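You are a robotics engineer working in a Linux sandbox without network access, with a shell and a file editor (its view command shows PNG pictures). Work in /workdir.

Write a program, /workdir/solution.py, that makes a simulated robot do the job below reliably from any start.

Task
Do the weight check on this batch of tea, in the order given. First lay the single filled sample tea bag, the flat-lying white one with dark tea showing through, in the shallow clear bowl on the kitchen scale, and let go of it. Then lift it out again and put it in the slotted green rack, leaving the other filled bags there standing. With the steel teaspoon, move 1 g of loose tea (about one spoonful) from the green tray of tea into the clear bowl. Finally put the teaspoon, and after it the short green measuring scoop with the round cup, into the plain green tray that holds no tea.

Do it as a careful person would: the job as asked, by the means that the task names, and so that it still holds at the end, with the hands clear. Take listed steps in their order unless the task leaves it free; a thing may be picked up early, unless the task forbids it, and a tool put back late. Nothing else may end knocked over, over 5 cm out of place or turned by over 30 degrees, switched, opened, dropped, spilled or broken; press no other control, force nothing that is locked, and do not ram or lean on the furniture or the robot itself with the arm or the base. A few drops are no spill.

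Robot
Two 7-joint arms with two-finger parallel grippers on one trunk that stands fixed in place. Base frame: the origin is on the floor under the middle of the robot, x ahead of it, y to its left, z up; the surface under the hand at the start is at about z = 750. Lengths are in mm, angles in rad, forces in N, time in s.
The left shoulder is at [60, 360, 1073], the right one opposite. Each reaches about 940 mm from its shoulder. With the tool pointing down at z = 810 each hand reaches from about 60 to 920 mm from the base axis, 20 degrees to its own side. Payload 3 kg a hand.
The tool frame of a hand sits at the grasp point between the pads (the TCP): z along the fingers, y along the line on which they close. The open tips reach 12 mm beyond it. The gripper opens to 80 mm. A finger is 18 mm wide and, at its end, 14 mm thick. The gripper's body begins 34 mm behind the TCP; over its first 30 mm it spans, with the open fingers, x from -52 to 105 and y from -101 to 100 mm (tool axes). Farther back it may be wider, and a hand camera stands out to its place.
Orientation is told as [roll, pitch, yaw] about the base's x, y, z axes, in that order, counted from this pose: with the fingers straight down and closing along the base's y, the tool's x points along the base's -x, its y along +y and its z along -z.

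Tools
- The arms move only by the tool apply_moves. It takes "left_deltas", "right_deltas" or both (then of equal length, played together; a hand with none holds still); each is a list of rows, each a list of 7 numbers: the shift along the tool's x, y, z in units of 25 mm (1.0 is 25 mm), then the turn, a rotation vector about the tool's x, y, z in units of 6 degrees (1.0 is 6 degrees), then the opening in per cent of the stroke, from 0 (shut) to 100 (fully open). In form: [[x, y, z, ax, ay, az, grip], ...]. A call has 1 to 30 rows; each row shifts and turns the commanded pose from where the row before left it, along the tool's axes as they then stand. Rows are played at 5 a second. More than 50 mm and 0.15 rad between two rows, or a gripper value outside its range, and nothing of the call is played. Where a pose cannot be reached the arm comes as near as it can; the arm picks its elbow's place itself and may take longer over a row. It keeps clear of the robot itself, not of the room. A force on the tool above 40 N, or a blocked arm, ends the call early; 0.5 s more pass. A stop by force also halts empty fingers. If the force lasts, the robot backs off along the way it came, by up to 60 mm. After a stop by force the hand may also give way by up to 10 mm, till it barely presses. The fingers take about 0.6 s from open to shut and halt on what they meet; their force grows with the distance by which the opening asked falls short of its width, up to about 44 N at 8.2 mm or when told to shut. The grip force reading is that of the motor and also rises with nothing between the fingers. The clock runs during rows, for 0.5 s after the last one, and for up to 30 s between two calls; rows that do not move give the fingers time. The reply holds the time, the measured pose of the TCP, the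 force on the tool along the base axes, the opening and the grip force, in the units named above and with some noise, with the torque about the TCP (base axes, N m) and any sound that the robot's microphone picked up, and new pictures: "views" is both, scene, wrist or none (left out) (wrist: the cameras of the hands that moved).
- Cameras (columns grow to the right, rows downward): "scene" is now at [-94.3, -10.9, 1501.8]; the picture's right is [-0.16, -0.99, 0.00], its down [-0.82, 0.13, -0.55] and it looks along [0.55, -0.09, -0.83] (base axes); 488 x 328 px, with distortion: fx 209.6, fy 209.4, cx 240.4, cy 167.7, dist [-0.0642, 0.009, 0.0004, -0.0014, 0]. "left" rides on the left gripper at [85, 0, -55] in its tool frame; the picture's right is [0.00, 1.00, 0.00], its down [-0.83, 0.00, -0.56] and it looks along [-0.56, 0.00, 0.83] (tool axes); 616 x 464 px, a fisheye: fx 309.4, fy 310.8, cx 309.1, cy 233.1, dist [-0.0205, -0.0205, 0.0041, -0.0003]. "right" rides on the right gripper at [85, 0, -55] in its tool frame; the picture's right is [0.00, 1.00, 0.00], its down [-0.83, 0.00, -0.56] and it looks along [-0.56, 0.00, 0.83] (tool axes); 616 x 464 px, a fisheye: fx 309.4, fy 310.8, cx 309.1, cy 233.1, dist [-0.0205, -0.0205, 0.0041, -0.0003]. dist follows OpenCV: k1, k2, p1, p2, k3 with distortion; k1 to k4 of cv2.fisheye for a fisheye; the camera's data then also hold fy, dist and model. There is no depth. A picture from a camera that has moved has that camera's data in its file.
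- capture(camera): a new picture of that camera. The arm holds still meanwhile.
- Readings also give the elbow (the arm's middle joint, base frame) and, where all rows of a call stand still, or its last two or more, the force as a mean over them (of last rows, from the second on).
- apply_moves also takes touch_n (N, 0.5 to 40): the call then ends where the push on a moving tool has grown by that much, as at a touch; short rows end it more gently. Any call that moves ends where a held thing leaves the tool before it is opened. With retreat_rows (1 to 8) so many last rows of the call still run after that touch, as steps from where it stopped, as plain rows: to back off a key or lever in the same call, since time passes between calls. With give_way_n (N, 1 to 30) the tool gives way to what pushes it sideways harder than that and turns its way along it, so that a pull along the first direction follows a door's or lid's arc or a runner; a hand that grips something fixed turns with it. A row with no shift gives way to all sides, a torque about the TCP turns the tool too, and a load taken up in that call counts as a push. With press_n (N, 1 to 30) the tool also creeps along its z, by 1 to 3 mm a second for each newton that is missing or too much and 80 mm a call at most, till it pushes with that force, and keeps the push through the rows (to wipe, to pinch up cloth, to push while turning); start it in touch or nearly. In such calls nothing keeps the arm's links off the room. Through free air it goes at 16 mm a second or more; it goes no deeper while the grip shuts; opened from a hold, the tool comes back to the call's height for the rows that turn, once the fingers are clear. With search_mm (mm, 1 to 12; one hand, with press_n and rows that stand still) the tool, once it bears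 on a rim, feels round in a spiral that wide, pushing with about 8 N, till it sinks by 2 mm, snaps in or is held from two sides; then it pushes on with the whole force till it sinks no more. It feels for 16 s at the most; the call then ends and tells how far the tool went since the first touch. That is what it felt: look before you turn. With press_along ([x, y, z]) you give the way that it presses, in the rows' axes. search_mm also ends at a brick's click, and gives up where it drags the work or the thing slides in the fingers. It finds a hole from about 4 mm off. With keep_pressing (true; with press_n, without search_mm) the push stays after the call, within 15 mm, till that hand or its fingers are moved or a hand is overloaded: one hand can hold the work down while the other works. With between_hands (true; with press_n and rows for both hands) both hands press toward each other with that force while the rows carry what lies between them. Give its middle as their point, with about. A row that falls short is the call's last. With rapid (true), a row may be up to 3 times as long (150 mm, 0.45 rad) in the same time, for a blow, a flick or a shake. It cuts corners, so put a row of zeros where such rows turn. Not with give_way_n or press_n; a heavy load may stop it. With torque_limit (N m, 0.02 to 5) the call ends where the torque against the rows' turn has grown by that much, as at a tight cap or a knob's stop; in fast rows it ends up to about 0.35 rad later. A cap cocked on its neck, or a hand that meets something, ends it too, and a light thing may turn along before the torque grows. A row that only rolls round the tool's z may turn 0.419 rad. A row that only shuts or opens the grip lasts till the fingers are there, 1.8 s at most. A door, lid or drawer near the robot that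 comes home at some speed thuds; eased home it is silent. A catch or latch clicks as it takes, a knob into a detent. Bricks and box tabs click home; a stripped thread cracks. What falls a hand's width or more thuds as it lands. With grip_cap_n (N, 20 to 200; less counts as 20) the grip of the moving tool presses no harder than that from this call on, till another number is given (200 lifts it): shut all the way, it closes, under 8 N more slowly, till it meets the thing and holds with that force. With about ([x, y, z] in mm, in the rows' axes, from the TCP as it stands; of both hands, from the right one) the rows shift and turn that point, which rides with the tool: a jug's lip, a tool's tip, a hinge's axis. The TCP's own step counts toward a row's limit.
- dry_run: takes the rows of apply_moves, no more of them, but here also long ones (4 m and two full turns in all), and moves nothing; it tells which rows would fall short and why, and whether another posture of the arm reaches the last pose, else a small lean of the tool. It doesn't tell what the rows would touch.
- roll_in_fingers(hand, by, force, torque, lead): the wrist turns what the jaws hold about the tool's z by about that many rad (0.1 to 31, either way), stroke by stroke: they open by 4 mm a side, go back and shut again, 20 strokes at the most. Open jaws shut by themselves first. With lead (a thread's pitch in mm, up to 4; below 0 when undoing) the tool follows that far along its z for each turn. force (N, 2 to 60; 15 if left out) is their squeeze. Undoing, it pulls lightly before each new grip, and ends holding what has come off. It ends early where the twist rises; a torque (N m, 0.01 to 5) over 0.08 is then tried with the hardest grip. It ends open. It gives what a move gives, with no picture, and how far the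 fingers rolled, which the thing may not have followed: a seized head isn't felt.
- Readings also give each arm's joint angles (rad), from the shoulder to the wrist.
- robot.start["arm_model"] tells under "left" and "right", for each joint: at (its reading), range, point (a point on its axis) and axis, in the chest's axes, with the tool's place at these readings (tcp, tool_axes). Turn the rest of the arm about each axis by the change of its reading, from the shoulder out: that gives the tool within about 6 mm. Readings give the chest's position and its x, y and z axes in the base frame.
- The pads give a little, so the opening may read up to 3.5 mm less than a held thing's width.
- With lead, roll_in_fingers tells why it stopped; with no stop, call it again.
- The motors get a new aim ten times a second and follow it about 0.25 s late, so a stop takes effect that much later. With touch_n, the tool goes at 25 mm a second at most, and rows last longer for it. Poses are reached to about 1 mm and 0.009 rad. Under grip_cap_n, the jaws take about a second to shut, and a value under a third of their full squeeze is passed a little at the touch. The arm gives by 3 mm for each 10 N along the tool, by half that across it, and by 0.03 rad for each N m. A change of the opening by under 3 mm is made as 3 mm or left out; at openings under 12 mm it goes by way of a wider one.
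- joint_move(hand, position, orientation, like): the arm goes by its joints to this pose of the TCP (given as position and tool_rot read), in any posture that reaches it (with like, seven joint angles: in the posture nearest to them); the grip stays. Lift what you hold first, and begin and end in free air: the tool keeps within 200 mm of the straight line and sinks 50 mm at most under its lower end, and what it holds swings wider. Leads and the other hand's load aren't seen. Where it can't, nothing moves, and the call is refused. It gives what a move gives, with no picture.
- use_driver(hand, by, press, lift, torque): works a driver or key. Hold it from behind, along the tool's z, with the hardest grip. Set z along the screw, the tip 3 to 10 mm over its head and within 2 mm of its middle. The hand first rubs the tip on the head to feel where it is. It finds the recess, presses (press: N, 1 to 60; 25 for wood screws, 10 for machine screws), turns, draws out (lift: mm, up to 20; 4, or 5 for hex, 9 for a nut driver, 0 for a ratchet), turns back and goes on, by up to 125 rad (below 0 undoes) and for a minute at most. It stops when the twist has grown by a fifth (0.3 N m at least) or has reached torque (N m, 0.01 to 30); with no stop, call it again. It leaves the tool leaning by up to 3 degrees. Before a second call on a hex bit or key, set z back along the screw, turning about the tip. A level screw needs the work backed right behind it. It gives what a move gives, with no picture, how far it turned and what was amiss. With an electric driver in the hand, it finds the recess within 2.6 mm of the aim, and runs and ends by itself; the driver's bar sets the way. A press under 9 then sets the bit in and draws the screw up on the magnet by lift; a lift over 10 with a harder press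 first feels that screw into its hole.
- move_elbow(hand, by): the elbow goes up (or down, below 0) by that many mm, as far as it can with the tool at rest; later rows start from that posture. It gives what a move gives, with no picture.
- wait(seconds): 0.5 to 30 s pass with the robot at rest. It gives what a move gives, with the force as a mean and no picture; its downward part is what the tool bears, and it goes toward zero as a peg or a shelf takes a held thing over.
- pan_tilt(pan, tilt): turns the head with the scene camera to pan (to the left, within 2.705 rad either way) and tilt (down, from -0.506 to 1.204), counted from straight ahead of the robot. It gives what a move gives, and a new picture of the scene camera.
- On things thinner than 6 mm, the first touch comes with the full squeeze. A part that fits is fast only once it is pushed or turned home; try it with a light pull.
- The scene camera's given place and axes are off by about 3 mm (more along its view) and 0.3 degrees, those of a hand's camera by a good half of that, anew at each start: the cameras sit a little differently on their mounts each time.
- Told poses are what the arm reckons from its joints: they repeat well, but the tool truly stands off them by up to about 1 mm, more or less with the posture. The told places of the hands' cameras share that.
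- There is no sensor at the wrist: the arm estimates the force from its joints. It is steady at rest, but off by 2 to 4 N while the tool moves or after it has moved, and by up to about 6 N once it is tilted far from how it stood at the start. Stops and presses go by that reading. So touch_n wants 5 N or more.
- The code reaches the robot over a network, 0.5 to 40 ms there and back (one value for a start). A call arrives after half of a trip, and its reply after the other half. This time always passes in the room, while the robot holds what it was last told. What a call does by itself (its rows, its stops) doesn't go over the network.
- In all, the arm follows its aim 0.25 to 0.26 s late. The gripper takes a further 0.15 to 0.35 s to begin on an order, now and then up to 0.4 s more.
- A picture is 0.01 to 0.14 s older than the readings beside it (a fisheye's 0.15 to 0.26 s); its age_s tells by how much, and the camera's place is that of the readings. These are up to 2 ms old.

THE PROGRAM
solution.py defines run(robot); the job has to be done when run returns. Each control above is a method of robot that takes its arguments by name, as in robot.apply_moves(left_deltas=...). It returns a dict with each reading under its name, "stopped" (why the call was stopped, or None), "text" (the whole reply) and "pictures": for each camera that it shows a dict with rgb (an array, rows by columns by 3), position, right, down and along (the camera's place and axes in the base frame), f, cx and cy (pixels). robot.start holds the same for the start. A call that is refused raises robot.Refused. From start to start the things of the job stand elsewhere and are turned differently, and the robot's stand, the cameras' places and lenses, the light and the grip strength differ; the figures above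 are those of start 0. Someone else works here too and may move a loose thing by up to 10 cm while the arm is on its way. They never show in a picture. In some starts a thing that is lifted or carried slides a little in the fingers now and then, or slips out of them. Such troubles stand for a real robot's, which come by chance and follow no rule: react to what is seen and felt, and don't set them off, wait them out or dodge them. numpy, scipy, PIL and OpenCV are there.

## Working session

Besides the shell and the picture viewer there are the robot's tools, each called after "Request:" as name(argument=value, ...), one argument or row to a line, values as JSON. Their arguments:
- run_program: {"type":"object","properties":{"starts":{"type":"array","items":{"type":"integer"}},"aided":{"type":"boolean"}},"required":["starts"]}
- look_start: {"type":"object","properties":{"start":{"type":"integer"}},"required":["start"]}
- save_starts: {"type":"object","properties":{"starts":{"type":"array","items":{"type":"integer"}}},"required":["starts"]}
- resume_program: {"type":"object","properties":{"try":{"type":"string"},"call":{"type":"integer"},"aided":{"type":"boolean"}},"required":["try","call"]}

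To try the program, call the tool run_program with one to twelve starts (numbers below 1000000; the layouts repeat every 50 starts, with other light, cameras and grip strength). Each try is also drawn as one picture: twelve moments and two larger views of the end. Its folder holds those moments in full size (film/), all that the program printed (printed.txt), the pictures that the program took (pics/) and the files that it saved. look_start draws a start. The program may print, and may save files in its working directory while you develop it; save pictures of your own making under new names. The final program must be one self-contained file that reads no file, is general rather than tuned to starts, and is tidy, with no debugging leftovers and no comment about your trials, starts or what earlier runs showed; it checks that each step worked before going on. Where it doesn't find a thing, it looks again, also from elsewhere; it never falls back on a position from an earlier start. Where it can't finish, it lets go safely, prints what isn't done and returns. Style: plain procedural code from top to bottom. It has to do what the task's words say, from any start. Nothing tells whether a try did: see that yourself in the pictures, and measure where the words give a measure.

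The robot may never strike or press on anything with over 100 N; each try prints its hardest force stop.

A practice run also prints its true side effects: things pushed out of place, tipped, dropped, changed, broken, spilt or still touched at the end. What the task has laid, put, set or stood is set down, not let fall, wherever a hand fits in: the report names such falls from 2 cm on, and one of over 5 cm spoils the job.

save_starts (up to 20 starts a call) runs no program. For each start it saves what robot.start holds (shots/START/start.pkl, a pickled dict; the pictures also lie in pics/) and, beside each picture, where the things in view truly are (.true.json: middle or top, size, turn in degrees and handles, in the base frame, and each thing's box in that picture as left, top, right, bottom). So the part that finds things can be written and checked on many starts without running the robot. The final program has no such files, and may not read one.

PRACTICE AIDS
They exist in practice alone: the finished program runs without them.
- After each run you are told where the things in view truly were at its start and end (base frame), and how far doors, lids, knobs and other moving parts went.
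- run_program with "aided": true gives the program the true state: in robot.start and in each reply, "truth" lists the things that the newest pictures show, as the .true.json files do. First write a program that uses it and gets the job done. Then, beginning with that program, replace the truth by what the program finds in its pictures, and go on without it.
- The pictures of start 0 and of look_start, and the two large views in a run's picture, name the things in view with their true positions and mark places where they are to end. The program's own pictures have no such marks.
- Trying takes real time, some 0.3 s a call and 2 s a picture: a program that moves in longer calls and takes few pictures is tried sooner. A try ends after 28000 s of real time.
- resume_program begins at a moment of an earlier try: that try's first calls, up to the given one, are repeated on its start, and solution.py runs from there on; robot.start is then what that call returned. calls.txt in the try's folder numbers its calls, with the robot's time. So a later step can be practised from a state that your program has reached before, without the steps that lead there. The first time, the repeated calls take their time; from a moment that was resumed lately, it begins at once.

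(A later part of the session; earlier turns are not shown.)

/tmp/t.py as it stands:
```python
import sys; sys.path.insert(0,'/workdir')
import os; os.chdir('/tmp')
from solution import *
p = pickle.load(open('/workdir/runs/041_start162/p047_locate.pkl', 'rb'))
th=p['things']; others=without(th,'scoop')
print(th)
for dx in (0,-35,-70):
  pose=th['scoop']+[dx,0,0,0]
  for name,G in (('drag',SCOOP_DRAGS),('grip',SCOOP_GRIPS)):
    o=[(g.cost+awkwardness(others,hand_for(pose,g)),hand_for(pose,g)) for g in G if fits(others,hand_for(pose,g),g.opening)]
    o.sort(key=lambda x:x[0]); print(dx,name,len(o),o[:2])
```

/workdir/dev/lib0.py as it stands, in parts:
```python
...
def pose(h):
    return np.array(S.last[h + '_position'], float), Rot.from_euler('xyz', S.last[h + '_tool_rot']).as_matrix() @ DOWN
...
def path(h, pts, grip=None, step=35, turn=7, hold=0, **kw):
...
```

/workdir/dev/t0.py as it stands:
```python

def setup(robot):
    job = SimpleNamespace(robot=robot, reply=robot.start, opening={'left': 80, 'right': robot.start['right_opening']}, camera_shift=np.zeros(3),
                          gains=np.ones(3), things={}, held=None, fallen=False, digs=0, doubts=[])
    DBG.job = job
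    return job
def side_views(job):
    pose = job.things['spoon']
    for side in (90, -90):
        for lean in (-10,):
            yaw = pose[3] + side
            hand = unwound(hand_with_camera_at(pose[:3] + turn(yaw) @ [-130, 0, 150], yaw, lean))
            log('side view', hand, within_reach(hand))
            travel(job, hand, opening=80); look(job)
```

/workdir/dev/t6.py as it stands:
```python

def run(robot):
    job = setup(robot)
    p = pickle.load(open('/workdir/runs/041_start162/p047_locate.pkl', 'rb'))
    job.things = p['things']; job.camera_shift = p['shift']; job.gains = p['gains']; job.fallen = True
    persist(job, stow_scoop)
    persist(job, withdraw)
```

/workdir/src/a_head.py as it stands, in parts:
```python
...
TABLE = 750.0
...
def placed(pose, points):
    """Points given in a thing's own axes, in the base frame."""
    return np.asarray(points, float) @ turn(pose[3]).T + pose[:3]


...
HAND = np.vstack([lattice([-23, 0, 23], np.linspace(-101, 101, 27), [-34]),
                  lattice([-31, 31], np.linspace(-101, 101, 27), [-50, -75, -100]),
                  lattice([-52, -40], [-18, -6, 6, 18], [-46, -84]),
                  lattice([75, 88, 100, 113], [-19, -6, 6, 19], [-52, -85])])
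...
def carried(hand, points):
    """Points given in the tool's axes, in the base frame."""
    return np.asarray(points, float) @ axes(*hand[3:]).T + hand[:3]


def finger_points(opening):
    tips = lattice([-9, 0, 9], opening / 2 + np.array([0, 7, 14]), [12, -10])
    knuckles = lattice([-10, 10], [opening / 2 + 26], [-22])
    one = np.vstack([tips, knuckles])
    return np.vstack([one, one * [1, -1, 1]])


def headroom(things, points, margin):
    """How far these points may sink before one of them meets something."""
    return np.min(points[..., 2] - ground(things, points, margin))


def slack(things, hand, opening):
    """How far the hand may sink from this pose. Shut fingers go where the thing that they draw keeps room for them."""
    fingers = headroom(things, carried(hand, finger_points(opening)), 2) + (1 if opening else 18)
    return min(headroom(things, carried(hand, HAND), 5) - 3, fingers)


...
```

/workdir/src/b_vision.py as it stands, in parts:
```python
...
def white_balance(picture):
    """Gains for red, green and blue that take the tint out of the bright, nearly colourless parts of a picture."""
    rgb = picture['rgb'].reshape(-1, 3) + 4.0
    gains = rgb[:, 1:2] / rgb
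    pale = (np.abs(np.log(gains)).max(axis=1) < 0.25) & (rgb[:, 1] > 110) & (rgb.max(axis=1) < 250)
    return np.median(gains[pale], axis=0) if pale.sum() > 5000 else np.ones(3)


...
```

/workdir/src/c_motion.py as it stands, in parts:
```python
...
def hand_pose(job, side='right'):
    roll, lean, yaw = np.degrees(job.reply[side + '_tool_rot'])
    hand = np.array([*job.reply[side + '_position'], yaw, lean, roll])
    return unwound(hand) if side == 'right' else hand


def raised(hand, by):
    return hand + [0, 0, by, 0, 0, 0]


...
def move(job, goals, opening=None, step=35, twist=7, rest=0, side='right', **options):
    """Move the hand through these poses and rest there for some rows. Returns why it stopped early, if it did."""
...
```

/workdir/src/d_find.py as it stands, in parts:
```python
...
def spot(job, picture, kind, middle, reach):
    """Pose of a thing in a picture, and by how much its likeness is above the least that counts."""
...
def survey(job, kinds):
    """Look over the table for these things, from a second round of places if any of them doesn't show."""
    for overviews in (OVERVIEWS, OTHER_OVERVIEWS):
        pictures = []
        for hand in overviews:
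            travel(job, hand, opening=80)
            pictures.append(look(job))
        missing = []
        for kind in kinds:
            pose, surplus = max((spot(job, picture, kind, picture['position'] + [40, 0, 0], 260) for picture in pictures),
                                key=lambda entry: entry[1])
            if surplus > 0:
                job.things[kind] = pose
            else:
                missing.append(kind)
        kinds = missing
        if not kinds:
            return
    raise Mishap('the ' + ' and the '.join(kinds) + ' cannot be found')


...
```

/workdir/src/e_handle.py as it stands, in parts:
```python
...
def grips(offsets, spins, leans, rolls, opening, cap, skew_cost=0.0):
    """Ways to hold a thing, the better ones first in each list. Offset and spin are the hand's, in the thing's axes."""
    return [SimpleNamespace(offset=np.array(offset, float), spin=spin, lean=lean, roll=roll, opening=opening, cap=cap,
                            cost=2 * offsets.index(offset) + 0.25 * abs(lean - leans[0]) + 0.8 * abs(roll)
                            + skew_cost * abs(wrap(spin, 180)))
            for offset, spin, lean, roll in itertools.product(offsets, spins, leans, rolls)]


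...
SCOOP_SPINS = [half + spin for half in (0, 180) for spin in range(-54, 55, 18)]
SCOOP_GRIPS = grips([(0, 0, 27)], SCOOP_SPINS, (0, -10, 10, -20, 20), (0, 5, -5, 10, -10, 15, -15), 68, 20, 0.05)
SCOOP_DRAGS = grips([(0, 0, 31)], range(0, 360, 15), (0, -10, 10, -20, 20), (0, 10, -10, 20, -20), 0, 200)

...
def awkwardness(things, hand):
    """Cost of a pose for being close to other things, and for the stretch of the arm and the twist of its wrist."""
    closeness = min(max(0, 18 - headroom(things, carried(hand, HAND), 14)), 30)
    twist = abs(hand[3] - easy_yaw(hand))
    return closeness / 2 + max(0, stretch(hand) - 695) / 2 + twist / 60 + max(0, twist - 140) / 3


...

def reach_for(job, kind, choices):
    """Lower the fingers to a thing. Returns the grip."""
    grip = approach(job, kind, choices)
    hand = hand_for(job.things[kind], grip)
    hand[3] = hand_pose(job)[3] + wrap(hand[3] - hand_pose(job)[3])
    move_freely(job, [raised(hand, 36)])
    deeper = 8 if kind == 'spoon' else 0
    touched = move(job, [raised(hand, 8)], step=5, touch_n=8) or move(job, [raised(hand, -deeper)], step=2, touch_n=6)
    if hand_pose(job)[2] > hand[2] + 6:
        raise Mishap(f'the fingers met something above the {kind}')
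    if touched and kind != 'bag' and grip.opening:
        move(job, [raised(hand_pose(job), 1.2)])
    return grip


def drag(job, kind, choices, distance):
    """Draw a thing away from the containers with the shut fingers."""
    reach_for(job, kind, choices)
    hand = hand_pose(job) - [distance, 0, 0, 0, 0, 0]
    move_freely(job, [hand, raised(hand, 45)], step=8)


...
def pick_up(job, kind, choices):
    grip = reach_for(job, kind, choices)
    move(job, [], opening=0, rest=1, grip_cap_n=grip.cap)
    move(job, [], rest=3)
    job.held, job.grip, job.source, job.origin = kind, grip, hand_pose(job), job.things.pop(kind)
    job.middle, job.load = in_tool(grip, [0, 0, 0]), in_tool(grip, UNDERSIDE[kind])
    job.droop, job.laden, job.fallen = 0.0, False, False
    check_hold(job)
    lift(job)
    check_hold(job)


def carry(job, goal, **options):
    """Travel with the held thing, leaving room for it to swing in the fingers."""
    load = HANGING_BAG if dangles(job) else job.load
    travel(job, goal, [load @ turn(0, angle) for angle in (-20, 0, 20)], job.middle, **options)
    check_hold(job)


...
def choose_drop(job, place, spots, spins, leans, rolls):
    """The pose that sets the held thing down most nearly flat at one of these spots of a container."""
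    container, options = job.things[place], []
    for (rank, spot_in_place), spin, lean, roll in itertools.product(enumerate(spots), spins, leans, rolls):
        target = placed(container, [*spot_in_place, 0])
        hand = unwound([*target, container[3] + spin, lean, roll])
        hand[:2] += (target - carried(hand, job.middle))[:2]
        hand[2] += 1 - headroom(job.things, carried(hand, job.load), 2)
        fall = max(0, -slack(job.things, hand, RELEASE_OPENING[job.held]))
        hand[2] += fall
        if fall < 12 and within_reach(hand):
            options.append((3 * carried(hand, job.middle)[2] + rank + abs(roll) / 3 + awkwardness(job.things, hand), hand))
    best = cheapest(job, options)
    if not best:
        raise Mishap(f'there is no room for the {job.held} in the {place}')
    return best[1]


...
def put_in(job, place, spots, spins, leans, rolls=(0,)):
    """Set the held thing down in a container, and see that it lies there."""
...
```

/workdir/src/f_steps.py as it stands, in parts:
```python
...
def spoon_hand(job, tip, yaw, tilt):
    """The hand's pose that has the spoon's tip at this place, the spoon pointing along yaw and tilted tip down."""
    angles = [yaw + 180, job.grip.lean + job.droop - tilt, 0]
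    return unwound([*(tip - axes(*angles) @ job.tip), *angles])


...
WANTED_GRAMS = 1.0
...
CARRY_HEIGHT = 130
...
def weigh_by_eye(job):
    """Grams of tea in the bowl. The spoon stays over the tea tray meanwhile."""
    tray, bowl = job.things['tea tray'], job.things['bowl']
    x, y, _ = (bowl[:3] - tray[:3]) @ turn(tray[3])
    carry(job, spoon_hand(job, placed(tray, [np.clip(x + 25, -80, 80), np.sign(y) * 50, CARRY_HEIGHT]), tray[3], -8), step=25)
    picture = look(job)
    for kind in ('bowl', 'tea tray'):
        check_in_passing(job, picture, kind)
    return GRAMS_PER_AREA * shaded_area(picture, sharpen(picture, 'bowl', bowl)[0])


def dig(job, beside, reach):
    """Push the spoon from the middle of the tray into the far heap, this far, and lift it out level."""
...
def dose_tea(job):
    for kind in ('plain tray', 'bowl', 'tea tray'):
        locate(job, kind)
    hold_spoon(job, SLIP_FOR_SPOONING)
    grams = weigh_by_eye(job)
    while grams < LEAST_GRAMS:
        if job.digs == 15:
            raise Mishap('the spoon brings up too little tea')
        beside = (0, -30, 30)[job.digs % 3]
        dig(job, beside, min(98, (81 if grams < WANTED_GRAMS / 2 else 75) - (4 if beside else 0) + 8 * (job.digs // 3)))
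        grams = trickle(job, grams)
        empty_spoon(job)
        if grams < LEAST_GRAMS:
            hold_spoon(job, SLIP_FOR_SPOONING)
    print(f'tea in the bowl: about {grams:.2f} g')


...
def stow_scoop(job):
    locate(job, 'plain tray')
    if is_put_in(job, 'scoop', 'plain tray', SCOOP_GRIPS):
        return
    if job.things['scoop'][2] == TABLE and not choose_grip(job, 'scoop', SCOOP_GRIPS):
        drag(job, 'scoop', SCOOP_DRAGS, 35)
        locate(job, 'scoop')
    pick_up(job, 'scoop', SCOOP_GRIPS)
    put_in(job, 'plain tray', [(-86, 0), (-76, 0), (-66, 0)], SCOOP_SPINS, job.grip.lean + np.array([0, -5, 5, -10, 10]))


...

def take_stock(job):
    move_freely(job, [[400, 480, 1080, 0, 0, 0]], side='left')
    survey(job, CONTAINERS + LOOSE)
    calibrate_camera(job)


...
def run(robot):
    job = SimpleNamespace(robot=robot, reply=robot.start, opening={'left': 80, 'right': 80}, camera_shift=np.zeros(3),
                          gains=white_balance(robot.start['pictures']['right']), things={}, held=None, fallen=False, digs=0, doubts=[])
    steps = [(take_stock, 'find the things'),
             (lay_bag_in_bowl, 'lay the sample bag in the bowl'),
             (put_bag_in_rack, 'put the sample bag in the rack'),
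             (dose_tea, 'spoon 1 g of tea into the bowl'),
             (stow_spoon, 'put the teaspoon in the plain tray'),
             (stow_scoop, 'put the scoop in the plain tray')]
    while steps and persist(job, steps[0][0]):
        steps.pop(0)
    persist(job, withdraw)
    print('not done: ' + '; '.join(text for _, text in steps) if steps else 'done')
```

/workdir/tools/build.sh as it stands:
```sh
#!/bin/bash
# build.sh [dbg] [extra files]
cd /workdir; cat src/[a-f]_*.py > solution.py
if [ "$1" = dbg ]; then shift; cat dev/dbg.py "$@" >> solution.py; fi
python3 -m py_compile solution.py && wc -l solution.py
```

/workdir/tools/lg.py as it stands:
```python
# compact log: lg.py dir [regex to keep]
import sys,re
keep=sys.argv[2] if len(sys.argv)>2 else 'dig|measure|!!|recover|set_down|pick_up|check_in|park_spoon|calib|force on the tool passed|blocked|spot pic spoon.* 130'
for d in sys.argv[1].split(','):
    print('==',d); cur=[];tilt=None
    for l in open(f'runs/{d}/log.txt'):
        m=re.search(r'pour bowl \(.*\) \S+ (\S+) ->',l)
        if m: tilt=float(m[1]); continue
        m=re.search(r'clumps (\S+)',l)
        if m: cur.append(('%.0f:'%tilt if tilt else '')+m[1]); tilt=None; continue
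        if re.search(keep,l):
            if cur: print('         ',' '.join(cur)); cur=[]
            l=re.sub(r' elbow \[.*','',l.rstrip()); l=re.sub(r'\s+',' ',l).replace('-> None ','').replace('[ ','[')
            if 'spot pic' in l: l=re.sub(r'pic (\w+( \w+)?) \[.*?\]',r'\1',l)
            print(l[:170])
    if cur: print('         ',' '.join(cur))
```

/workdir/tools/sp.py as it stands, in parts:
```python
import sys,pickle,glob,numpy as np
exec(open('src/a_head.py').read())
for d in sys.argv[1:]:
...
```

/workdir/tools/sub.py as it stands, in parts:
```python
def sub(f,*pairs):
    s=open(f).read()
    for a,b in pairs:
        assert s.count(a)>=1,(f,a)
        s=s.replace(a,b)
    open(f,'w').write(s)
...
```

Request:
resume_program(
  try="041_start162",
  call=239,
  aided=true,
)

```text
start 162: the program ran to its end; ended at 672 s after 178 calls; force stops 0; side effects: none; picture: runs/042_start162/film.png
truly, at the start (base frame, mm): sample tea bag middle [590.0, 67.0, 757.0], turned -90.0 degrees; weighing bowl middle [729.0, -314.0, 801.0], turned -90.0 degrees; slotted rack middle [801.0, 265.0, 781.0], turned -90.0 degrees; teaspoon middle [582.0, -112.0, 757.0], turned -76.0 degrees; tea tray middle [802.0, -130.0, 780.0], turned -88.0 degrees; bright green tray middle [791.0, 36.0, 780.0], turned -87.0 degrees; measuring scoop middle [541.0, -479.0, 763.0], turned 101.0 degrees; filled tea bag middle [703.0, 173.0, 825.0], turned -89.0 degrees; filled tea bag middle [723.0, 174.0, 825.0], turned -90.0 degrees; tare button middle [639.0, -301.0, 772.0], slid to -0.0 (shut 0.0, open 2.0); power button middle [645.0, -281.0, 772.0], slid to -0.0 (shut 0.0, open 2.0); filled tea bag middle [740.0, 173.0, 824.0], turned -89.0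 degrees; filled tea bag middle [710.0, 250.0, 825.0], turned -89.0 degrees; filled tea bag middle [757.0, 172.0, 826.0], turned -90.0 degrees; filled tea bag middle [727.0, 249.0, 826.0], turned -91.0 degrees; kitchen scale middle [706.0, -308.0, 766.0], turned -105.0 degrees
truly, at the end (base frame, mm): sample tea bag middle [629.0, 226.0, 783.0]; weighing bowl middle [730.0, -315.0, 801.0], turned -90.0 degrees; slotted rack middle [801.0, 265.0, 781.0], turned -90.0 degrees; teaspoon middle [795.0, 9.0, 761.0], turned 4.0 degrees; tea tray middle [802.0, -130.0, 780.0], turned -88.0 degrees; bright green tray middle [789.0, 36.0, 780.0], turned -87.0 degrees; measuring scoop middle [702.0, 33.0, 767.0], turned 174.0 degrees; tare button middle [639.0, -301.0, 772.0], slid to -0.0 (shut 0.0, open 2.0); power button middle [645.0, -281.0, 772.0], slid to -0.0 (shut 0.0, open 2.0); kitchen scale middle [706.0, -308.0, 766.0], turned -105.0 degrees; empty tea bag middle [677.0, -457.0, 758.0]; empty tea bag middle [687.0, -466.0, 757.0]; pink basket middle [747.0, -463.0, 786.0], turned -91.0 degrees; empty tea bag middle [766.0, -465.0, 797.0]; bag bundle middle [795.0, -464.0, 798.0], turned -91.0 degrees
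truly, parts that move: tare button slides from 0 (shut) to 2 (open) mm: -0 at the start, -0 to -0 on the way, -0 at the end; power button slides from 0 (shut) to 2 (open) mm: -0 at the start, -0 to -0 on the way, -0 at the end
stow_scoop: there is no room to take the scoop
stow_scoop: there is no room to take the scoop
stow_scoop: there is no room to take the scoop
stow_scoop: there is no room to take the scoop
stow_scoop: there is no room to take the scoop
stow_scoop: there is no room to take the scoop
```

```bash
cd /workdir; cat runs/042_start162/printed.txt | uniq -c; cut -c1-210 runs/042_start162/log.txt | grep -v "plain tray \[" | head -40; tail -22 runs/042_start162/log.txt | cut -c1-200
```

```text
      6 stow_scoop: there is no room to take the scoop
 381.9   spot pic scoop [ 620.3 -351.4  750.   111.7] 130 -> ([ 621.3 -352.3  750.   111. ] 0.24) p2 err [-0.7 -0.3  1. ] tilt 0
 381.9   choose_grip scoop .. -> None 
 381.9     choose_grip scoop .. -> grip([ 0.  0. 31.] spin 300 lean 0 roll -20) 
 390.0     spot pic scoop [ 621.3 -352.3  750.   111. ] 120 -> ([ 620.5 -353.7  750.   111.7] 0.19) p3 err [-1.5 -1.7  1.7] tilt 0
 390.0    approach scoop .. -> grip([ 0.  0. 31.] spin 300 lean 0 roll -20) hand [ 621.4 -353.1  836.6   51.     0.2  -20. ] open 0.0 f 19 elbow [ 256. -342. 1333.]
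 397.0   drag scoop .. 35 -> None 
 400.4   spot pic scoop [ 620.9 -353.   750.   111.3] 130 -> ([ 618.6 -353.5  750.   111.8] 0.25) p4 err [-0.4 -0.5  1.8] tilt 0
 400.4     choose_grip scoop .. -> None 
 400.4    approach scoop .. !! Mishap('there is no room to take the scoop')
 400.4   pick_up scoop .. !! Mishap('there is no room to take the scoop')
 403.4   recover -> None hand [ 665.4 -352.1  905.3    0.1   14.6    0. ] open 79.7 f 0 elbow [ 284. -350. 1310.]
 411.5   spot pic scoop [ 618.6 -353.5  750.   111.8] 130 -> ([ 618.8 -353.1  750.   111.6] 0.25) p6 err [-0.2 -0.1  1.6] tilt 0
 411.5   choose_grip scoop .. -> None 
 411.5     choose_grip scoop .. -> grip([ 0.  0. 31.] spin 300 lean 0 roll -20) 
 419.5     spot pic scoop [ 618.8 -353.1  750.   111.6] 120 -> ([ 618.1 -354.6  750.   111.9] 0.20) p7 err [-0.9 -1.6  1.9] tilt 0
 419.5    approach scoop .. -> grip([ 0.  0. 31.] spin 300 lean 0 roll -20) hand [ 618.8 -352.5  836.    51.7   -0.1  -19.8] open 0.0 f 28 elbow [ 255. -338. 1334.]
 426.5   drag scoop .. 35 -> None 
 430.0   spot pic scoop [ 618.5 -353.9  750.   111.7] 130 -> ([ 611.1 -357.5  750.   102.8] 0.25) p8 err [-0.5 -1.1 -0.2] tilt 0
 430.0     choose_grip scoop .. -> None 
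 430.0    approach scoop .. !! Mishap('there is no room to take the scoop')
 430.0   pick_up scoop .. !! Mishap('there is no room to take the scoop')
 433.0   recover -> None hand [ 662.4 -353.6  905.2    0.2   14.9    0.3] open 80.1 f 0 elbow [ 283. -344. 1311.]
 441.0   spot pic scoop [ 611.1 -357.5  750.   102.8] 130 -> ([ 610.9 -357.4  750.   103. ] 0.25) p10 err [-0.7 -1.  -0. ] tilt 0
 441.0   choose_grip scoop .. -> None 
 441.0     choose_grip scoop .. -> grip([ 0.  0. 31.] spin 345 lean 10 roll -20) 
 450.9     spot pic scoop [ 610.9 -357.4  750.   103. ] 120 -> ([ 612.5 -353.6  750.    17.6] 0.01) p11 err [  0.9   2.8 -85.4] tilt 0
 456.8     spot pic scoop [ 612.5 -353.6  750.    17.6] 130 -> ([ 611.5 -356.9  750.   103.8] 0.25) p12 err [-0.1 -0.5  0.8] tilt 0
 456.8     choose_grip scoop .. -> grip([ 0.  0. 31.] spin 345 lean 10 roll -20) 
 466.2     spot pic scoop [ 611.5 -356.9  750.   103.8] 120 -> ([ 612.8 -351.9  750.    11.1] 0.01) p13 err [  1.1   4.5 -91.9] tilt 0
 466.2    approach scoop .. -> grip([ 0.  0. 31.] spin 345 lean 10 roll -20) hand [ 611.5 -357.5  836.3   88.8    9.9  -19.8] open 0.0 f 23 elbow [ 254. -349. 1335.]
 473.5   drag scoop .. 35 -> None 
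 478.7   spot pic scoop [ 611.5 -356.9  750.   103.8] 130 -> ([ 601.2 -360.3  750.    99.7] 0.25) p14 err [-0.6 -0.7  0.7] tilt 0
 478.7     choose_grip scoop .. -> None 
 478.7    approach scoop .. !! Mishap('there is no room to take the scoop')
 478.7   pick_up scoop .. !! Mishap('there is no room to take the scoop')
 481.7   recover -> None hand [ 656.2 -356.7  905.5   -0.2   15.    -0.1] open 79.7 f 0 elbow [ 279. -335. 1314.]
 489.8   spot pic scoop [ 601.2 -360.3  750.    99.7] 130 -> ([ 600.9 -360.1  750.    99.2] 0.25) p16 err [-1.  -0.6  0.2] tilt 0
 489.8   choose_grip scoop .. -> None 
 489.8     choose_grip scoop .. -> grip([ 0.  0. 31.] spin 0 lean 0 roll -10) 
 499.7     spot pic scoop [ 600.9 -360.1  750.    99.2] 120 -> ([ 598.6 -345.   750.    27. ] -0.18) p17 err [ -3.2  14.6 -72. ] tilt 0
 606.4     choose_grip scoop .. -> None 
 606.4    approach scoop .. !! Mishap('there is no room to take the scoop')
 606.4   pick_up scoop .. !! Mishap('there is no room to take the scoop')
 609.3   recover -> None hand [ 628.1 -364.4  905.1    0.1   14.9    0.3] open 79.7 f 0 elbow [ 260. -369. 1331.]
 613.1   spot pic plain tray [788.9  37.4 750.    3. ] 130 -> ([788.9  37.2 750.    3.1] 0.19) p31 err [-2.1  1.2  0.1] tilt 0
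 617.4   spot pic scoop [ 578.7 -369.5  750.    80.4] 130 -> ([ 578.5 -369.4  750.    80.1] 0.25) p32 err [-1.5 -0.9  0.1] tilt 0
 617.4   choose_grip scoop .. -> None 
 617.4     choose_grip scoop .. -> grip([ 0.  0. 31.] spin 255 lean -10 roll 0) 
 624.8     spot pic scoop [ 578.5 -369.4  750.    80.1] 120 -> ([ 576.4 -368.4  750.    80.8] 0.21) p33 err [-3.5  0.1  0.8] tilt 0
 624.8    approach scoop .. -> grip([ 0.  0. 31.] spin 255 lean -10 roll 0) hand [ 578.5 -368.9  836.1  -24.9   -9.9   -0.2] open 0.0 f 28 elbow [ 235. -354. 1349.]
 631.7   drag scoop .. 35 -> None 
 634.6   spot pic scoop [ 577.5 -368.9  750.    80.5] 130 -> ([ 565.2 -373.9  750.    79.7] 0.25) p34 err [-1.8 -1.3 -0.3] tilt 0
 634.6     choose_grip scoop .. -> grip([ 0.  0. 27.] spin 234 lean -10 roll 5) 
 639.4     spot pic scoop [ 565.2 -373.9  750.    79.7] 120 -> ([ 563.5 -371.5  750.    80.4] 0.21) p35 err [-3.5  1.   0.4] tilt 0
 639.4    approach scoop .. -> grip([ 0.  0. 27.] spin 234 lean -10 roll 5) hand [ 565.6 -373.9  832.3  -46.2   -9.9    5.3] open 69.5 f 0 elbow [ 231. -346. 1351.]
 648.4   pick_up scoop .. -> None hand [ 563.4 -373.   836.7  -45.7   -9.5    5. ] open 49.5 f 17 elbow [ 226. -347. 1354.]
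 648.4   choose_drop plain tray [(-86, 0), (-76, 0), (-66, 0)] .. [-10 -15  -5 -20   0] (0) -> [713.4  36.4 782.5  39.1  -5.    0. ] 
 663.6   set_down [713.4  36.4 782.5  39.1  -5.    0. ] -> None hand [712.9  36.4 826.2  39.3  -5.2  -0.1] open 59.2 f 0 elbow [ 336. -232. 1190.]
 666.7   spot pic scoop [712.7  33.1 753.  165.3] 130 -> ([712.3  31.  753.    0. ] 0.22) p37 err [  -1.4   -0.7 -174. ] tilt 0
 666.7  persist stow_scoop -> True 
 668.3   recover -> None hand [734.4  33.1 880.9   0.2   5.4  -0.3] open 80.1 f 0 elbow [ 342. -209. 1137.]
 671.7  persist withdraw -> True 
```

```bash
cd /workdir; cat > /tmp/e.py <<'E'
import sys; sys.path.insert(0,'tools')
from sub import *
sub('src/a_head.py',('''    """How far the hand may sink from this pose. Shut fingers go where the thing that they draw keeps room for them."""
    fingers = headroom(things, carried(hand, finger_points(opening)), 2) + (1 if opening else 18)
    return min(headroom(things, carried(hand, HAND), 5) - 3, fingers)
''','''    """How far the hand may sink from this pose. Shut fingers go into a thing, which keeps room for their tips."""
    fingers = carried(hand, finger_points(opening))
    if not opening:
        fingers[:, 2] = np.maximum(fingers[:, 2], TABLE + 32)
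    return min(headroom(things, carried(hand, HAND), 5) - 3, headroom(things, fingers, 2) + 1)
'''))
sub('src/e_handle.py',('''grips([(0, 0, 31)], range(0, 360, 15), (0, -10, 10, -20, 20), (0, 10, -10, 20, -20), 0, 200)''','''grips([(0, 0, 22)], range(0, 360, 15), range(0, 31, 10), range(-30, 31, 10), 0, 200)'''))
E
python3 /tmp/e.py; sed -i 's/range(0, 360, 15), range(0, 31, 10), range(-30, 31, 10), 0, 200)/range(0, 360, 15), (0, -10, 10, -20, 20, -30, 30), range(-30, 31, 10), 0, 200)/' src/e_handle.py; tools/build.sh dbg dev/t0.py dev/t6.py; time python3 /tmp/t.py
```

```text
1247 solution.py
{'tea tray': array([ 801.4, -130.2,  750. ,    1.5]), 'plain tray': array([788.9,  37.4, 750. ,   3.2]), 'rack': array([631.7, 264.2, 750. ,   0.2]), 'basket': array([ 745.2, -459.9,  750. ,   -0.9]), 'bowl': array([ 727.2, -314.9,  750. ,    0. ]), 'bag': array([629.6, 226.1, 776. , -84. ]), 'spoon': array([797.4,   8.5, 753. ,   3.5]), 'scoop': array([ 620.3, -351.4,  750. ,  111.7])}
0 drag 0 []
0 grip 0 []
-35 drag 57 [(np.float64(9.34656663142018), array([ 585.3, -351.4,  772. ,  156.7,   30. ,    0. ])), (np.float64(12.386772870184396), array([ 585.3, -351.4,  772. ,  -23.3,  -30. ,    0. ]))]
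-35 grip 8 [(np.float64(20.795427166974175), array([ 585.3, -351.4,  777. ,  -14.3,  -20. ,    0. ])), (np.float64(21.788560429814535), array([ 585.3, -351.4,  777. ,  165.7,   20. ,    0. ]))]
-70 drag 212 [(np.float64(3.404545258717826), array([ 550.3, -351.4,  772. ,   -8.3,  -10. ,    0. ])), (np.float64(3.904545258717826), array([ 550.3, -351.4,  772. ,  -38.3,  -10. ,    0. ]))]
-70 grip 147 [(np.float64(5.604545258717826), array([ 550.3, -351.4,  777. ,  -32.3,  -10. ,    0. ])), (np.float64(5.995454741282174), array([ 550.3, -351.4,  777. ,  147.7,   10. ,    0. ]))]
real	0m5.185s
user	0m5.269s
sys	0m0.044s
```

```bash
cd /workdir; cat > /tmp/e.py <<'E'
import sys; sys.path.insert(0,'tools')
from sub import *
sub('src/a_head.py',('''Shut fingers go into a thing, which keeps room for their tips.''','''Nearly shut fingers go into a thing, which keeps room for them.'''),('    if not opening:\n','    if opening < 16:\n'))
sub('src/e_handle.py',('''grips([(0, 0, 22)], range(0, 360, 15), (0, -10, 10, -20, 20, -30, 30), range(-30, 31, 10), 0, 200)''','''grips([(0, 0, 31)], range(0, 360, 15), (0, -10, 10, -20, 20), range(-20, 21, 10), 14, 200)'''),
('''def reach_for(job, kind, choices):
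    """Lower the fingers to a thing. Returns the grip."""''','''def reach_for(job, kind, choices, deeper):
    """Lower the fingers to a thing, and this much deeper unless they touch. Returns the grip and whether they did."""'''),
('''    deeper = 8 if kind == 'spoon' else 0
''',''),
('''    if touched and kind != 'bag' and grip.opening:
        move(job, [raised(hand_pose(job), 1.2)])
    return grip
''','''    return grip, touched
'''),
('''with the shut fingers."""
    reach_for(job, kind, choices)''','''with the fingertips pressed lightly into it."""
    reach_for(job, kind, choices, 8)'''),
('''    grip = reach_for(job, kind, choices)
''','''    grip, touched = reach_for(job, kind, choices, 8 if kind == 'spoon' else 0)
    if touched and kind != 'bag':
        move(job, [raised(hand_pose(job), 1.2)])
'''))
E
python3 /tmp/e.py; tools/build.sh dbg dev/t0.py dev/t6.py; time python3 /tmp/t.py
```

```text
1246 solution.py
{'tea tray': array([ 801.4, -130.2,  750. ,    1.5]), 'plain tray': array([788.9,  37.4, 750. ,   3.2]), 'rack': array([631.7, 264.2, 750. ,   0.2]), 'basket': array([ 745.2, -459.9,  750. ,   -0.9]), 'bowl': array([ 727.2, -314.9,  750. ,    0. ]), 'bag': array([629.6, 226.1, 776. , -84. ]), 'spoon': array([797.4,   8.5, 753. ,   3.5]), 'scoop': array([ 620.3, -351.4,  750. ,  111.7])}
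0 drag 10 [(np.float64(25.30829824568245), array([ 620.3, -351.4,  781. ,   81.7,    0. ,  -20. ])), (np.float64(25.965531666904937), array([ 620.3, -351.4,  781. ,   51.7,    0. ,  -20. ]))]
0 grip 0 []
-35 drag 94 [(np.float64(14.914747524202577), array([ 585.3, -351.4,  781. ,  -23.3,  -10. ,    0. ])), (np.float64(15.208383770409586), array([ 585.3, -351.4,  781. ,   96.7,    0. ,  -10. ]))]
-35 grip 8 [(np.float64(20.795427166974175), array([ 585.3, -351.4,  777. ,  -14.3,  -20. ,    0. ])), (np.float64(21.788560429814535), array([ 585.3, -351.4,  777. ,  165.7,   20. ,    0. ]))]
-70 drag 216 [(np.float64(3.404545258717826), array([ 550.3, -351.4,  781. ,   -8.3,  -10. ,    0. ])), (np.float64(3.904545258717826), array([ 550.3, -351.4,  781. ,  -38.3,  -10. ,    0. ]))]
-70 grip 147 [(np.float64(5.604545258717826), array([ 550.3, -351.4,  777. ,  -32.3,  -10. ,    0. ])), (np.float64(5.995454741282174), array([ 550.3, -351.4,  777. ,  147.7,   10. ,    0. ]))]
real	0m3.375s
user	0m3.504s
sys	0m0.024s
```

Request:
resume_program(
  try="041_start162",
  call=239,
  aided=true,
)

```text
start 162: the program ran to its end; ended at 434 s after 42 calls; force stops 0; side effects: none; picture: runs/043_start162/film.png
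truly, at the start (base frame, mm): sample tea bag middle [590.0, 67.0, 757.0], turned -90.0 degrees; weighing bowl middle [729.0, -314.0, 801.0], turned -90.0 degrees; slotted rack middle [801.0, 265.0, 781.0], turned -90.0 degrees; teaspoon middle [582.0, -112.0, 757.0], turned -76.0 degrees; tea tray middle [802.0, -130.0, 780.0], turned -88.0 degrees; bright green tray middle [791.0, 36.0, 780.0], turned -87.0 degrees; measuring scoop middle [541.0, -479.0, 763.0], turned 101.0 degrees; filled tea bag middle [703.0, 173.0, 825.0], turned -89.0 degrees; filled tea bag middle [723.0, 174.0, 825.0], turned -90.0 degrees; tare button middle [639.0, -301.0, 772.0], slid to -0.0 (shut 0.0, open 2.0); power button middle [645.0, -281.0, 772.0], slid to -0.0 (shut 0.0, open 2.0); filled tea bag middle [740.0, 173.0, 824.0], turned -89.0 degrees; filled tea bag middle [710.0, 250.0, 825.0], turned -89.0 degrees; filled tea bag middle [757.0, 172.0, 826.0], turned -90.0 degrees; filled tea bag middle [727.0, 249.0, 826.0], turned -91.0 degrees; kitchen scale middle [706.0, -308.0, 766.0], turned -105.0 degrees
truly, at the end (base frame, mm): sample tea bag middle [629.0, 226.0, 783.0]; weighing bowl middle [730.0, -315.0, 801.0], turned -90.0 degrees; slotted rack middle [801.0, 265.0, 781.0], turned -90.0 degrees; teaspoon middle [797.0, 9.0, 761.0], turned 4.0 degrees; tea tray middle [802.0, -130.0, 780.0], turned -88.0 degrees; bright green tray middle [790.0, 36.0, 780.0], turned -87.0 degrees; measuring scoop middle [703.0, 31.0, 767.0], turned -159.0 degrees; kitchen scale middle [706.0, -308.0, 766.0], turned -105.0 degrees; empty tea bag middle [677.0, -457.0, 758.0]; empty tea bag middle [687.0, -466.0, 757.0]; pink basket middle [747.0, -463.0, 786.0], turned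 -91.0 degrees; empty tea bag middle [766.0, -465.0, 797.0]; bag bundle middle [795.0, -464.0, 798.0], turned -91.0 degrees
truly, parts that move: tare button slides from 0 (shut) to 2 (open) mm: -0 at the start, -0 to -0 on the way, -0 at the end; power button slides from 0 (shut) to 2 (open) mm: -0 at the start, -0 to -0 on the way, -0 at the end
```

```bash
cd /workdir; cut -c1-230 runs/043_start162/log.txt | grep -v "plain tray \[" | head -30
```

```text
 381.8   spot pic scoop [ 620.3 -351.4  750.   111.7] 130 -> ([ 621.3 -352.5  750.   111.5] 0.24) p2 err [-0.7 -0.5  1.5] tilt 0
 381.8   choose_grip scoop .. -> None 
 381.8     choose_grip scoop .. -> grip([ 0.  0. 31.] spin 300 lean 0 roll -20) 
 389.2     spot pic scoop [ 621.3 -352.5  750.   111.5] 120 -> ([ 620.3 -353.4  750.   111.3] 0.18) p3 err [-1.7 -1.4  1.3] tilt 0
 389.2    approach scoop .. -> grip([ 0.  0. 31.] spin 300 lean 0 roll -20) hand [ 621.4 -352.9  835.8   51.4    0.   -19.9] open 15.1 f 0 elbow [ 257. -342. 1333.]
 394.0    move [array([ 620.8, -352.9,  773. ,   51.4,    0. ,  -20. ])] -> stopped in row 7 (right hand): the force on the tool changed by as muc hand [ 621.8 -353.4  781.2   51.4    0.4  -20.2] F [0.8, -1.0, 0.9] open 15.3
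 396.7   drag scoop .. 35 -> None 
 400.1   spot pic scoop [ 620.8 -352.9  750.   111.4] 130 -> ([ 584.  -349.5  750.   120.6] 0.25) p4 err [ 0.  -1.5 -0.4] tilt 0
 400.1     choose_grip scoop .. -> grip([ 0.  0. 27.] spin 216 lean -10 roll 0) 
 404.0     spot pic scoop [ 584.  -349.5  750.   120.6] 120 -> ([ 581.3 -348.1  750.   121.4] 0.21) p5 err [-2.7 -0.1  0.4] tilt 0
 404.0    approach scoop .. -> grip([ 0.  0. 27.] spin 216 lean -10 roll 0) hand [ 583.6 -349.6  832.9  -23.6  -10.    -0.2] open 69.5 f 0 elbow [ 239. -331. 1345.]
 412.7   pick_up scoop .. -> None hand [ 582.4 -348.5  836.4  -23.   -10.    -0.2] open 49.5 f 17 elbow [ 236. -331. 1347.]
 425.9   set_down [714.2  35.1 782.1  57.2  -5.    0. ] -> None hand [713.9  34.4 826.2  57.2  -5.    0.5] open 59.3 f 0 elbow [ 337. -231. 1188.]
 429.5   spot pic scoop [ 712.7   33.2  753.  -158.8] 130 -> ([712.7  34.7 753.    0. ] 0.21) p7 err [ -1.2  -0.5 159. ] tilt 0
 429.5  persist stow_scoop -> True 
 431.1   recover -> None hand [734.   34.4 880.9   0.    4.8   0. ] open 80.1 f 0 elbow [ 339. -205. 1144.]
 434.5  persist withdraw -> True 
```

```bash
cd /workdir; python3 tools/lg.py 041_start167 | cut -c1-150; grep -n "scoop" runs/041_start168/log.txt | cut -c1-220
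```

```text
== 041_start167
 57.9 calibrate_camera shift [2. -1.4 0.3] bowl err [-1.3 -0. ]
 82.4 pick_up bag .. hand [508.4 111.2 826.6 28.5 -9.8 0.2] open 2.2 f 18
 94.7 set_down [655.4 -242. 806. -30. -10. 0. ] hand [655. -241.8 851.3 -29.8 -10.3 -0.4] open 32.0 f 0
 126.0 pick_up bag .. hand [667.6 -257.9 861.4 29. 0.3 0.2] open 1.8 f 21
 140.4 set_down [580.3 265.6 799.3 0.2 -10. 5. ] hand [580.7 265.3 843.7 0.4 -9.8 5. ] open 32.0 f 0
 159.6 spot spoon 130 -> ([505.3 -157.9 750. 85.3] 0.33) p24 err [0.3 0.1 -0.7] tilt 0
 176.7 pick_up spoon .. hand [511.5 -147.1 829.8 85.3 0. -14.8] open 4.0 f 35
 186.1 set_down [529.2 -45.3 770.5 1.3 0. -14.8] hand [529.1 -45.5 814.4 0.6 0.3 -14.7] open 18.0 f 0
 186.1 park_spoon -> None
 188.0 spot spoon 130 -> ([517.9 -46.6 750. 3. ] 0.31) p27 err [0.9 -0.6 -1. ] tilt 5
 214.4 pick_up spoon .. hand [502.5 -47.5 826.3 183. 19.6 0. ] open 6.1 f 35
 216.0 measure_spoon -> [0.1 0.4 4.3] p30 truetilt 6 mytilt 0.3 open 6.1
          0.0
 228.8 dig 0 81 -> None
          24:1.0 36:4.7 39:4.6 43:5.7 46:6.5 49:6.6 52:6.5 55:6.6 58:6.6 61:6.6 62:6.5
 365.3 measure_spoon -> [5. 0.4 2.7] p43 truetilt 4 mytilt 0.1 open 6.1
 374.9 dig -30 71 -> None
          21:6.7 30:7.4 33:7.5 36:7.5 39:7.4 42:7.4 45:7.5 48:7.4 51:8.6 54:8.6 57:8.6 60:8.6 62:8.5
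 532.5 measure_spoon -> [10.5 0.3 3.5] p57 truetilt 3 mytilt -0.1 open 6.5
 539.0 set_down [492.7 -46.2 767.2 181.3 19.9 0. ] hand [493.9 -46.4 812.6 181.2 19.8 0. ] open 18.4 f 0
 539.0 park_spoon -> None
 546.3 spot spoon 130 -> ([519.4 -47. 750. 0.3] 0.23) p58 err [0.4 0. -0.7] tilt 5
 572.4 pick_up spoon .. hand [503.7 -46.6 826.1 180.5 20. -0.1] open 6.1 f 35
 574.0 measure_spoon -> [-0.4 1.1 7.4] p61 truetilt 5 mytilt 1.1 open 6.1
 583.6 dig 30 71 -> None
          21:9.6 30:12.9
 614.9 measure_spoon -> [0.6 1. 3.8] p64 truetilt 5 mytilt -0.2 open 5.8
 628.4 set_down [740.5 58.5 788.4 183. 7. 0. ] hand [740.6 58.6 833.9 183. 7.3 0.1] open 17.6 f 0
 636.8 spot spoon 130 -> ([751.6 59.3 753. 2. ] 0.30) p66 err [1.6 -0.7 -1. ] tilt 5
 659.0 pick_up scoop .. hand [501.1 -439.9 836.6 -14.5 -0.1 0. ] open 49.3 f 17
 674.1 set_down [664.4 83. 781. 57. 0. 0. ] hand [664.2 83.6 825.6 57. -0.1 0.2] open 59.4 f 0
 679.4 recover hand [686.1 84.1 881. 0.3 5.1 -0.2] open 79.9 f 0
1:  16.1   survey (tea tray plain tray rack basket bowl bag spoon scoop) -> None {'tea tray': [698.0, -182.0, 750.0, 2.0], 'plain tray': [691.0, -16.0, 750.0, 3.0], 'rack': [542.0, 206.0, 750.0, -0.0], 'basket': [645.0, 
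90: 469.2   spot pic scoop [ 433.2 -513.3  750.   -65.4] 130 -> ([ 432.2 -510.7  750.   -66.4] 0.25) p50 err [-2.1  0.6 -0.4] tilt 0
91: 469.2     choose_grip scoop .. -> grip([ 0.  0. 27.] spin 54 lean -20 roll 0) 
92: 473.0     spot pic scoop [ 432.2 -510.7  750.   -66.4] 120 -> ([ 429.2 -510.4  750.   -67.8] 0.16) p51 err [-5.   0.9 -1.8] tilt 0
93: 473.0    approach scoop .. -> grip([ 0.  0. 27.] spin 54 lean -20 roll 0) hand [ 432.3 -511.1  831.6  -12.2  -20.    -0.1] open 68.1 f 0 elbow [ 200. -373. 1368.]
94: 482.7   pick_up scoop .. -> None hand [ 449.6 -510.1  837.4  -13.2  -19.9    0.4] open 49.4 f 18 elbow [ 200. -378. 1367.]
97: 501.3   spot pic scoop [604.8 -17.9 753.  -14.4] 130 -> ([607.8 -12.9 753.    0. ] 0.33) p53 err [-1.8 -0.5 13. ] tilt 0
98: 501.3  persist stow_scoop -> True 
```

```bash
cd /workdir; tools/build.sh; awk 'length>120{print FILENAME":"FNR": "length}' src/*.py; python3 -m pyflakes solution.py 2>&1 | head; python3 - <<'E'
import ast,re
s=open('solution.py').read(); t=ast.parse(s)
names=[]
for n in t.body:
    if isinstance(n,(ast.FunctionDef,ast.ClassDef)): names.append(n.name)
    elif isinstance(n,ast.Assign): names+= [x.id for x in n.targets if isinstance(x,ast.Name)]
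for n in names:
    c=len(re.findall(r'\b'+n+r'\b',s))
    if c<2: print('unused',n)
for m in re.findall(r"^        '([a-z ]+)': ",s,re.M):
    print(m,s.count("'"+m+"'"),end='; ')
print()
print(sorted(set(re.findall(r'job\.(\w+)',s))))
E
```

```text
1150 solution.py
src/d_find.py:58: 122
src/e_handle.py:185: 123
src/f_steps.py:195: 126
src/f_steps.py:289: 121
src/f_steps.py:301: 121
src/f_steps.py:344: 135
python3.13: No module named pyflakes
unused run
contour 2; red 3; pink 2; green 4; greenish 6; pale 2; white 3; grey 2; steel 6; not green 2; dark 2; coloured 2; dim 4; 
['camera_shift', 'digs', 'doubts', 'droop', 'fallen', 'gains', 'grip', 'held', 'laden', 'load', 'middle', 'opening', 'origin', 'reply', 'robot', 'source', 'things', 'tip']
```

```bash
cd /workdir; cat > /tmp/e.py <<'E'
import sys; sys.path.insert(0,'tools')
from sub import *
sub('src/d_find.py',('''            pose, surplus = max((spot(job, picture, kind, picture['position'] + [40, 0, 0], 260) for picture in pictures),
                                key=lambda entry: entry[1])
''','''            found = [spot(job, picture, kind, picture['position'] + [40, 0, 0], 260) for picture in pictures]
            pose, surplus = max(found, key=lambda entry: entry[1])
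'''))
sub('src/e_handle.py',('''            options.append((3 * carried(hand, job.middle)[2] + rank + abs(roll) / 3 + awkwardness(job.things, hand), hand))
''','''            cost = 3 * carried(hand, job.middle)[2] + rank + abs(roll) / 3 + awkwardness(job.things, hand)
            options.append((cost, hand))
'''))
sub('src/f_steps.py',('''    carry(job, spoon_hand(job, placed(tray, [np.clip(x + 25, -80, 80), np.sign(y) * 50, CARRY_HEIGHT]), tray[3], -8), step=25)
''','''    tip = placed(tray, [np.clip(x + 25, -80, 80), np.sign(y) * 50, CARRY_HEIGHT])
    carry(job, spoon_hand(job, tip, tray[3], -8), step=25)
'''),('''        dig(job, beside, min(98, (81 if grams < WANTED_GRAMS / 2 else 75) - (4 if beside else 0) + 8 * (job.digs // 3)))
''','''        reach = (81 if grams < WANTED_GRAMS / 2 else 75) - (4 if beside else 0) + 8 * (job.digs // 3)
        dig(job, beside, min(reach, 98))
'''),('''    put_in(job, 'plain tray', [(-86, 0), (-76, 0), (-66, 0)], SCOOP_SPINS, job.grip.lean + np.array([0, -5, 5, -10, 10]))
''','''    leans = job.grip.lean + np.array([0, -5, 5, -10, 10])
    put_in(job, 'plain tray', [(-86, 0), (-76, 0), (-66, 0)], SCOOP_SPINS, leans)
'''),('''def take_stock(job):
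''','''def new_job(robot):
    """All that the program knows while it works."""
    return SimpleNamespace(
        robot=robot,
        reply=robot.start,                     # the newest readings
        opening={'left': 80, 'right': 80},     # the openings asked for
        gains=white_balance(robot.start['pictures']['right']),
        camera_shift=np.zeros(3),              # how far the hand camera sits off its given place
        things={},                             # poses of the things that are not in the hand
        held=None,                             # the thing in the hand,
        grip=None,                             # how it was taken,
        source=None,                           # the hand's pose then,
        origin=None,                           # and its own pose then
        middle=None,                           # its middle in the tool's axes,
        load=None,                             # its underside,
        tip=None,                              # and the spoon's tip
        droop=0.0,                             # how far the spoon has drooped in the fingers
        laden=False,                           # whether there may be tea on the spoon
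        fallen=False,                          # whether the thing last held has fallen
        digs=0,                                # spoonfuls fetched
        doubts=[])                             # containers that seemed to have been moved


def take_stock(job):
'''),('''    job = SimpleNamespace(robot=robot, reply=robot.start, opening={'left': 80, 'right': 80}, camera_shift=np.zeros(3),
                          gains=white_balance(robot.start['pictures']['right']), things={}, held=None, fallen=False, digs=0, doubts=[])
''','''    job = new_job(robot)
'''))
E
python3 /tmp/e.py; awk 'length>120{print FILENAME":"FNR": "length}' src/*.py; tools/build.sh dbg
```

```text
src/f_steps.py:327: 121
1251 solution.py
```

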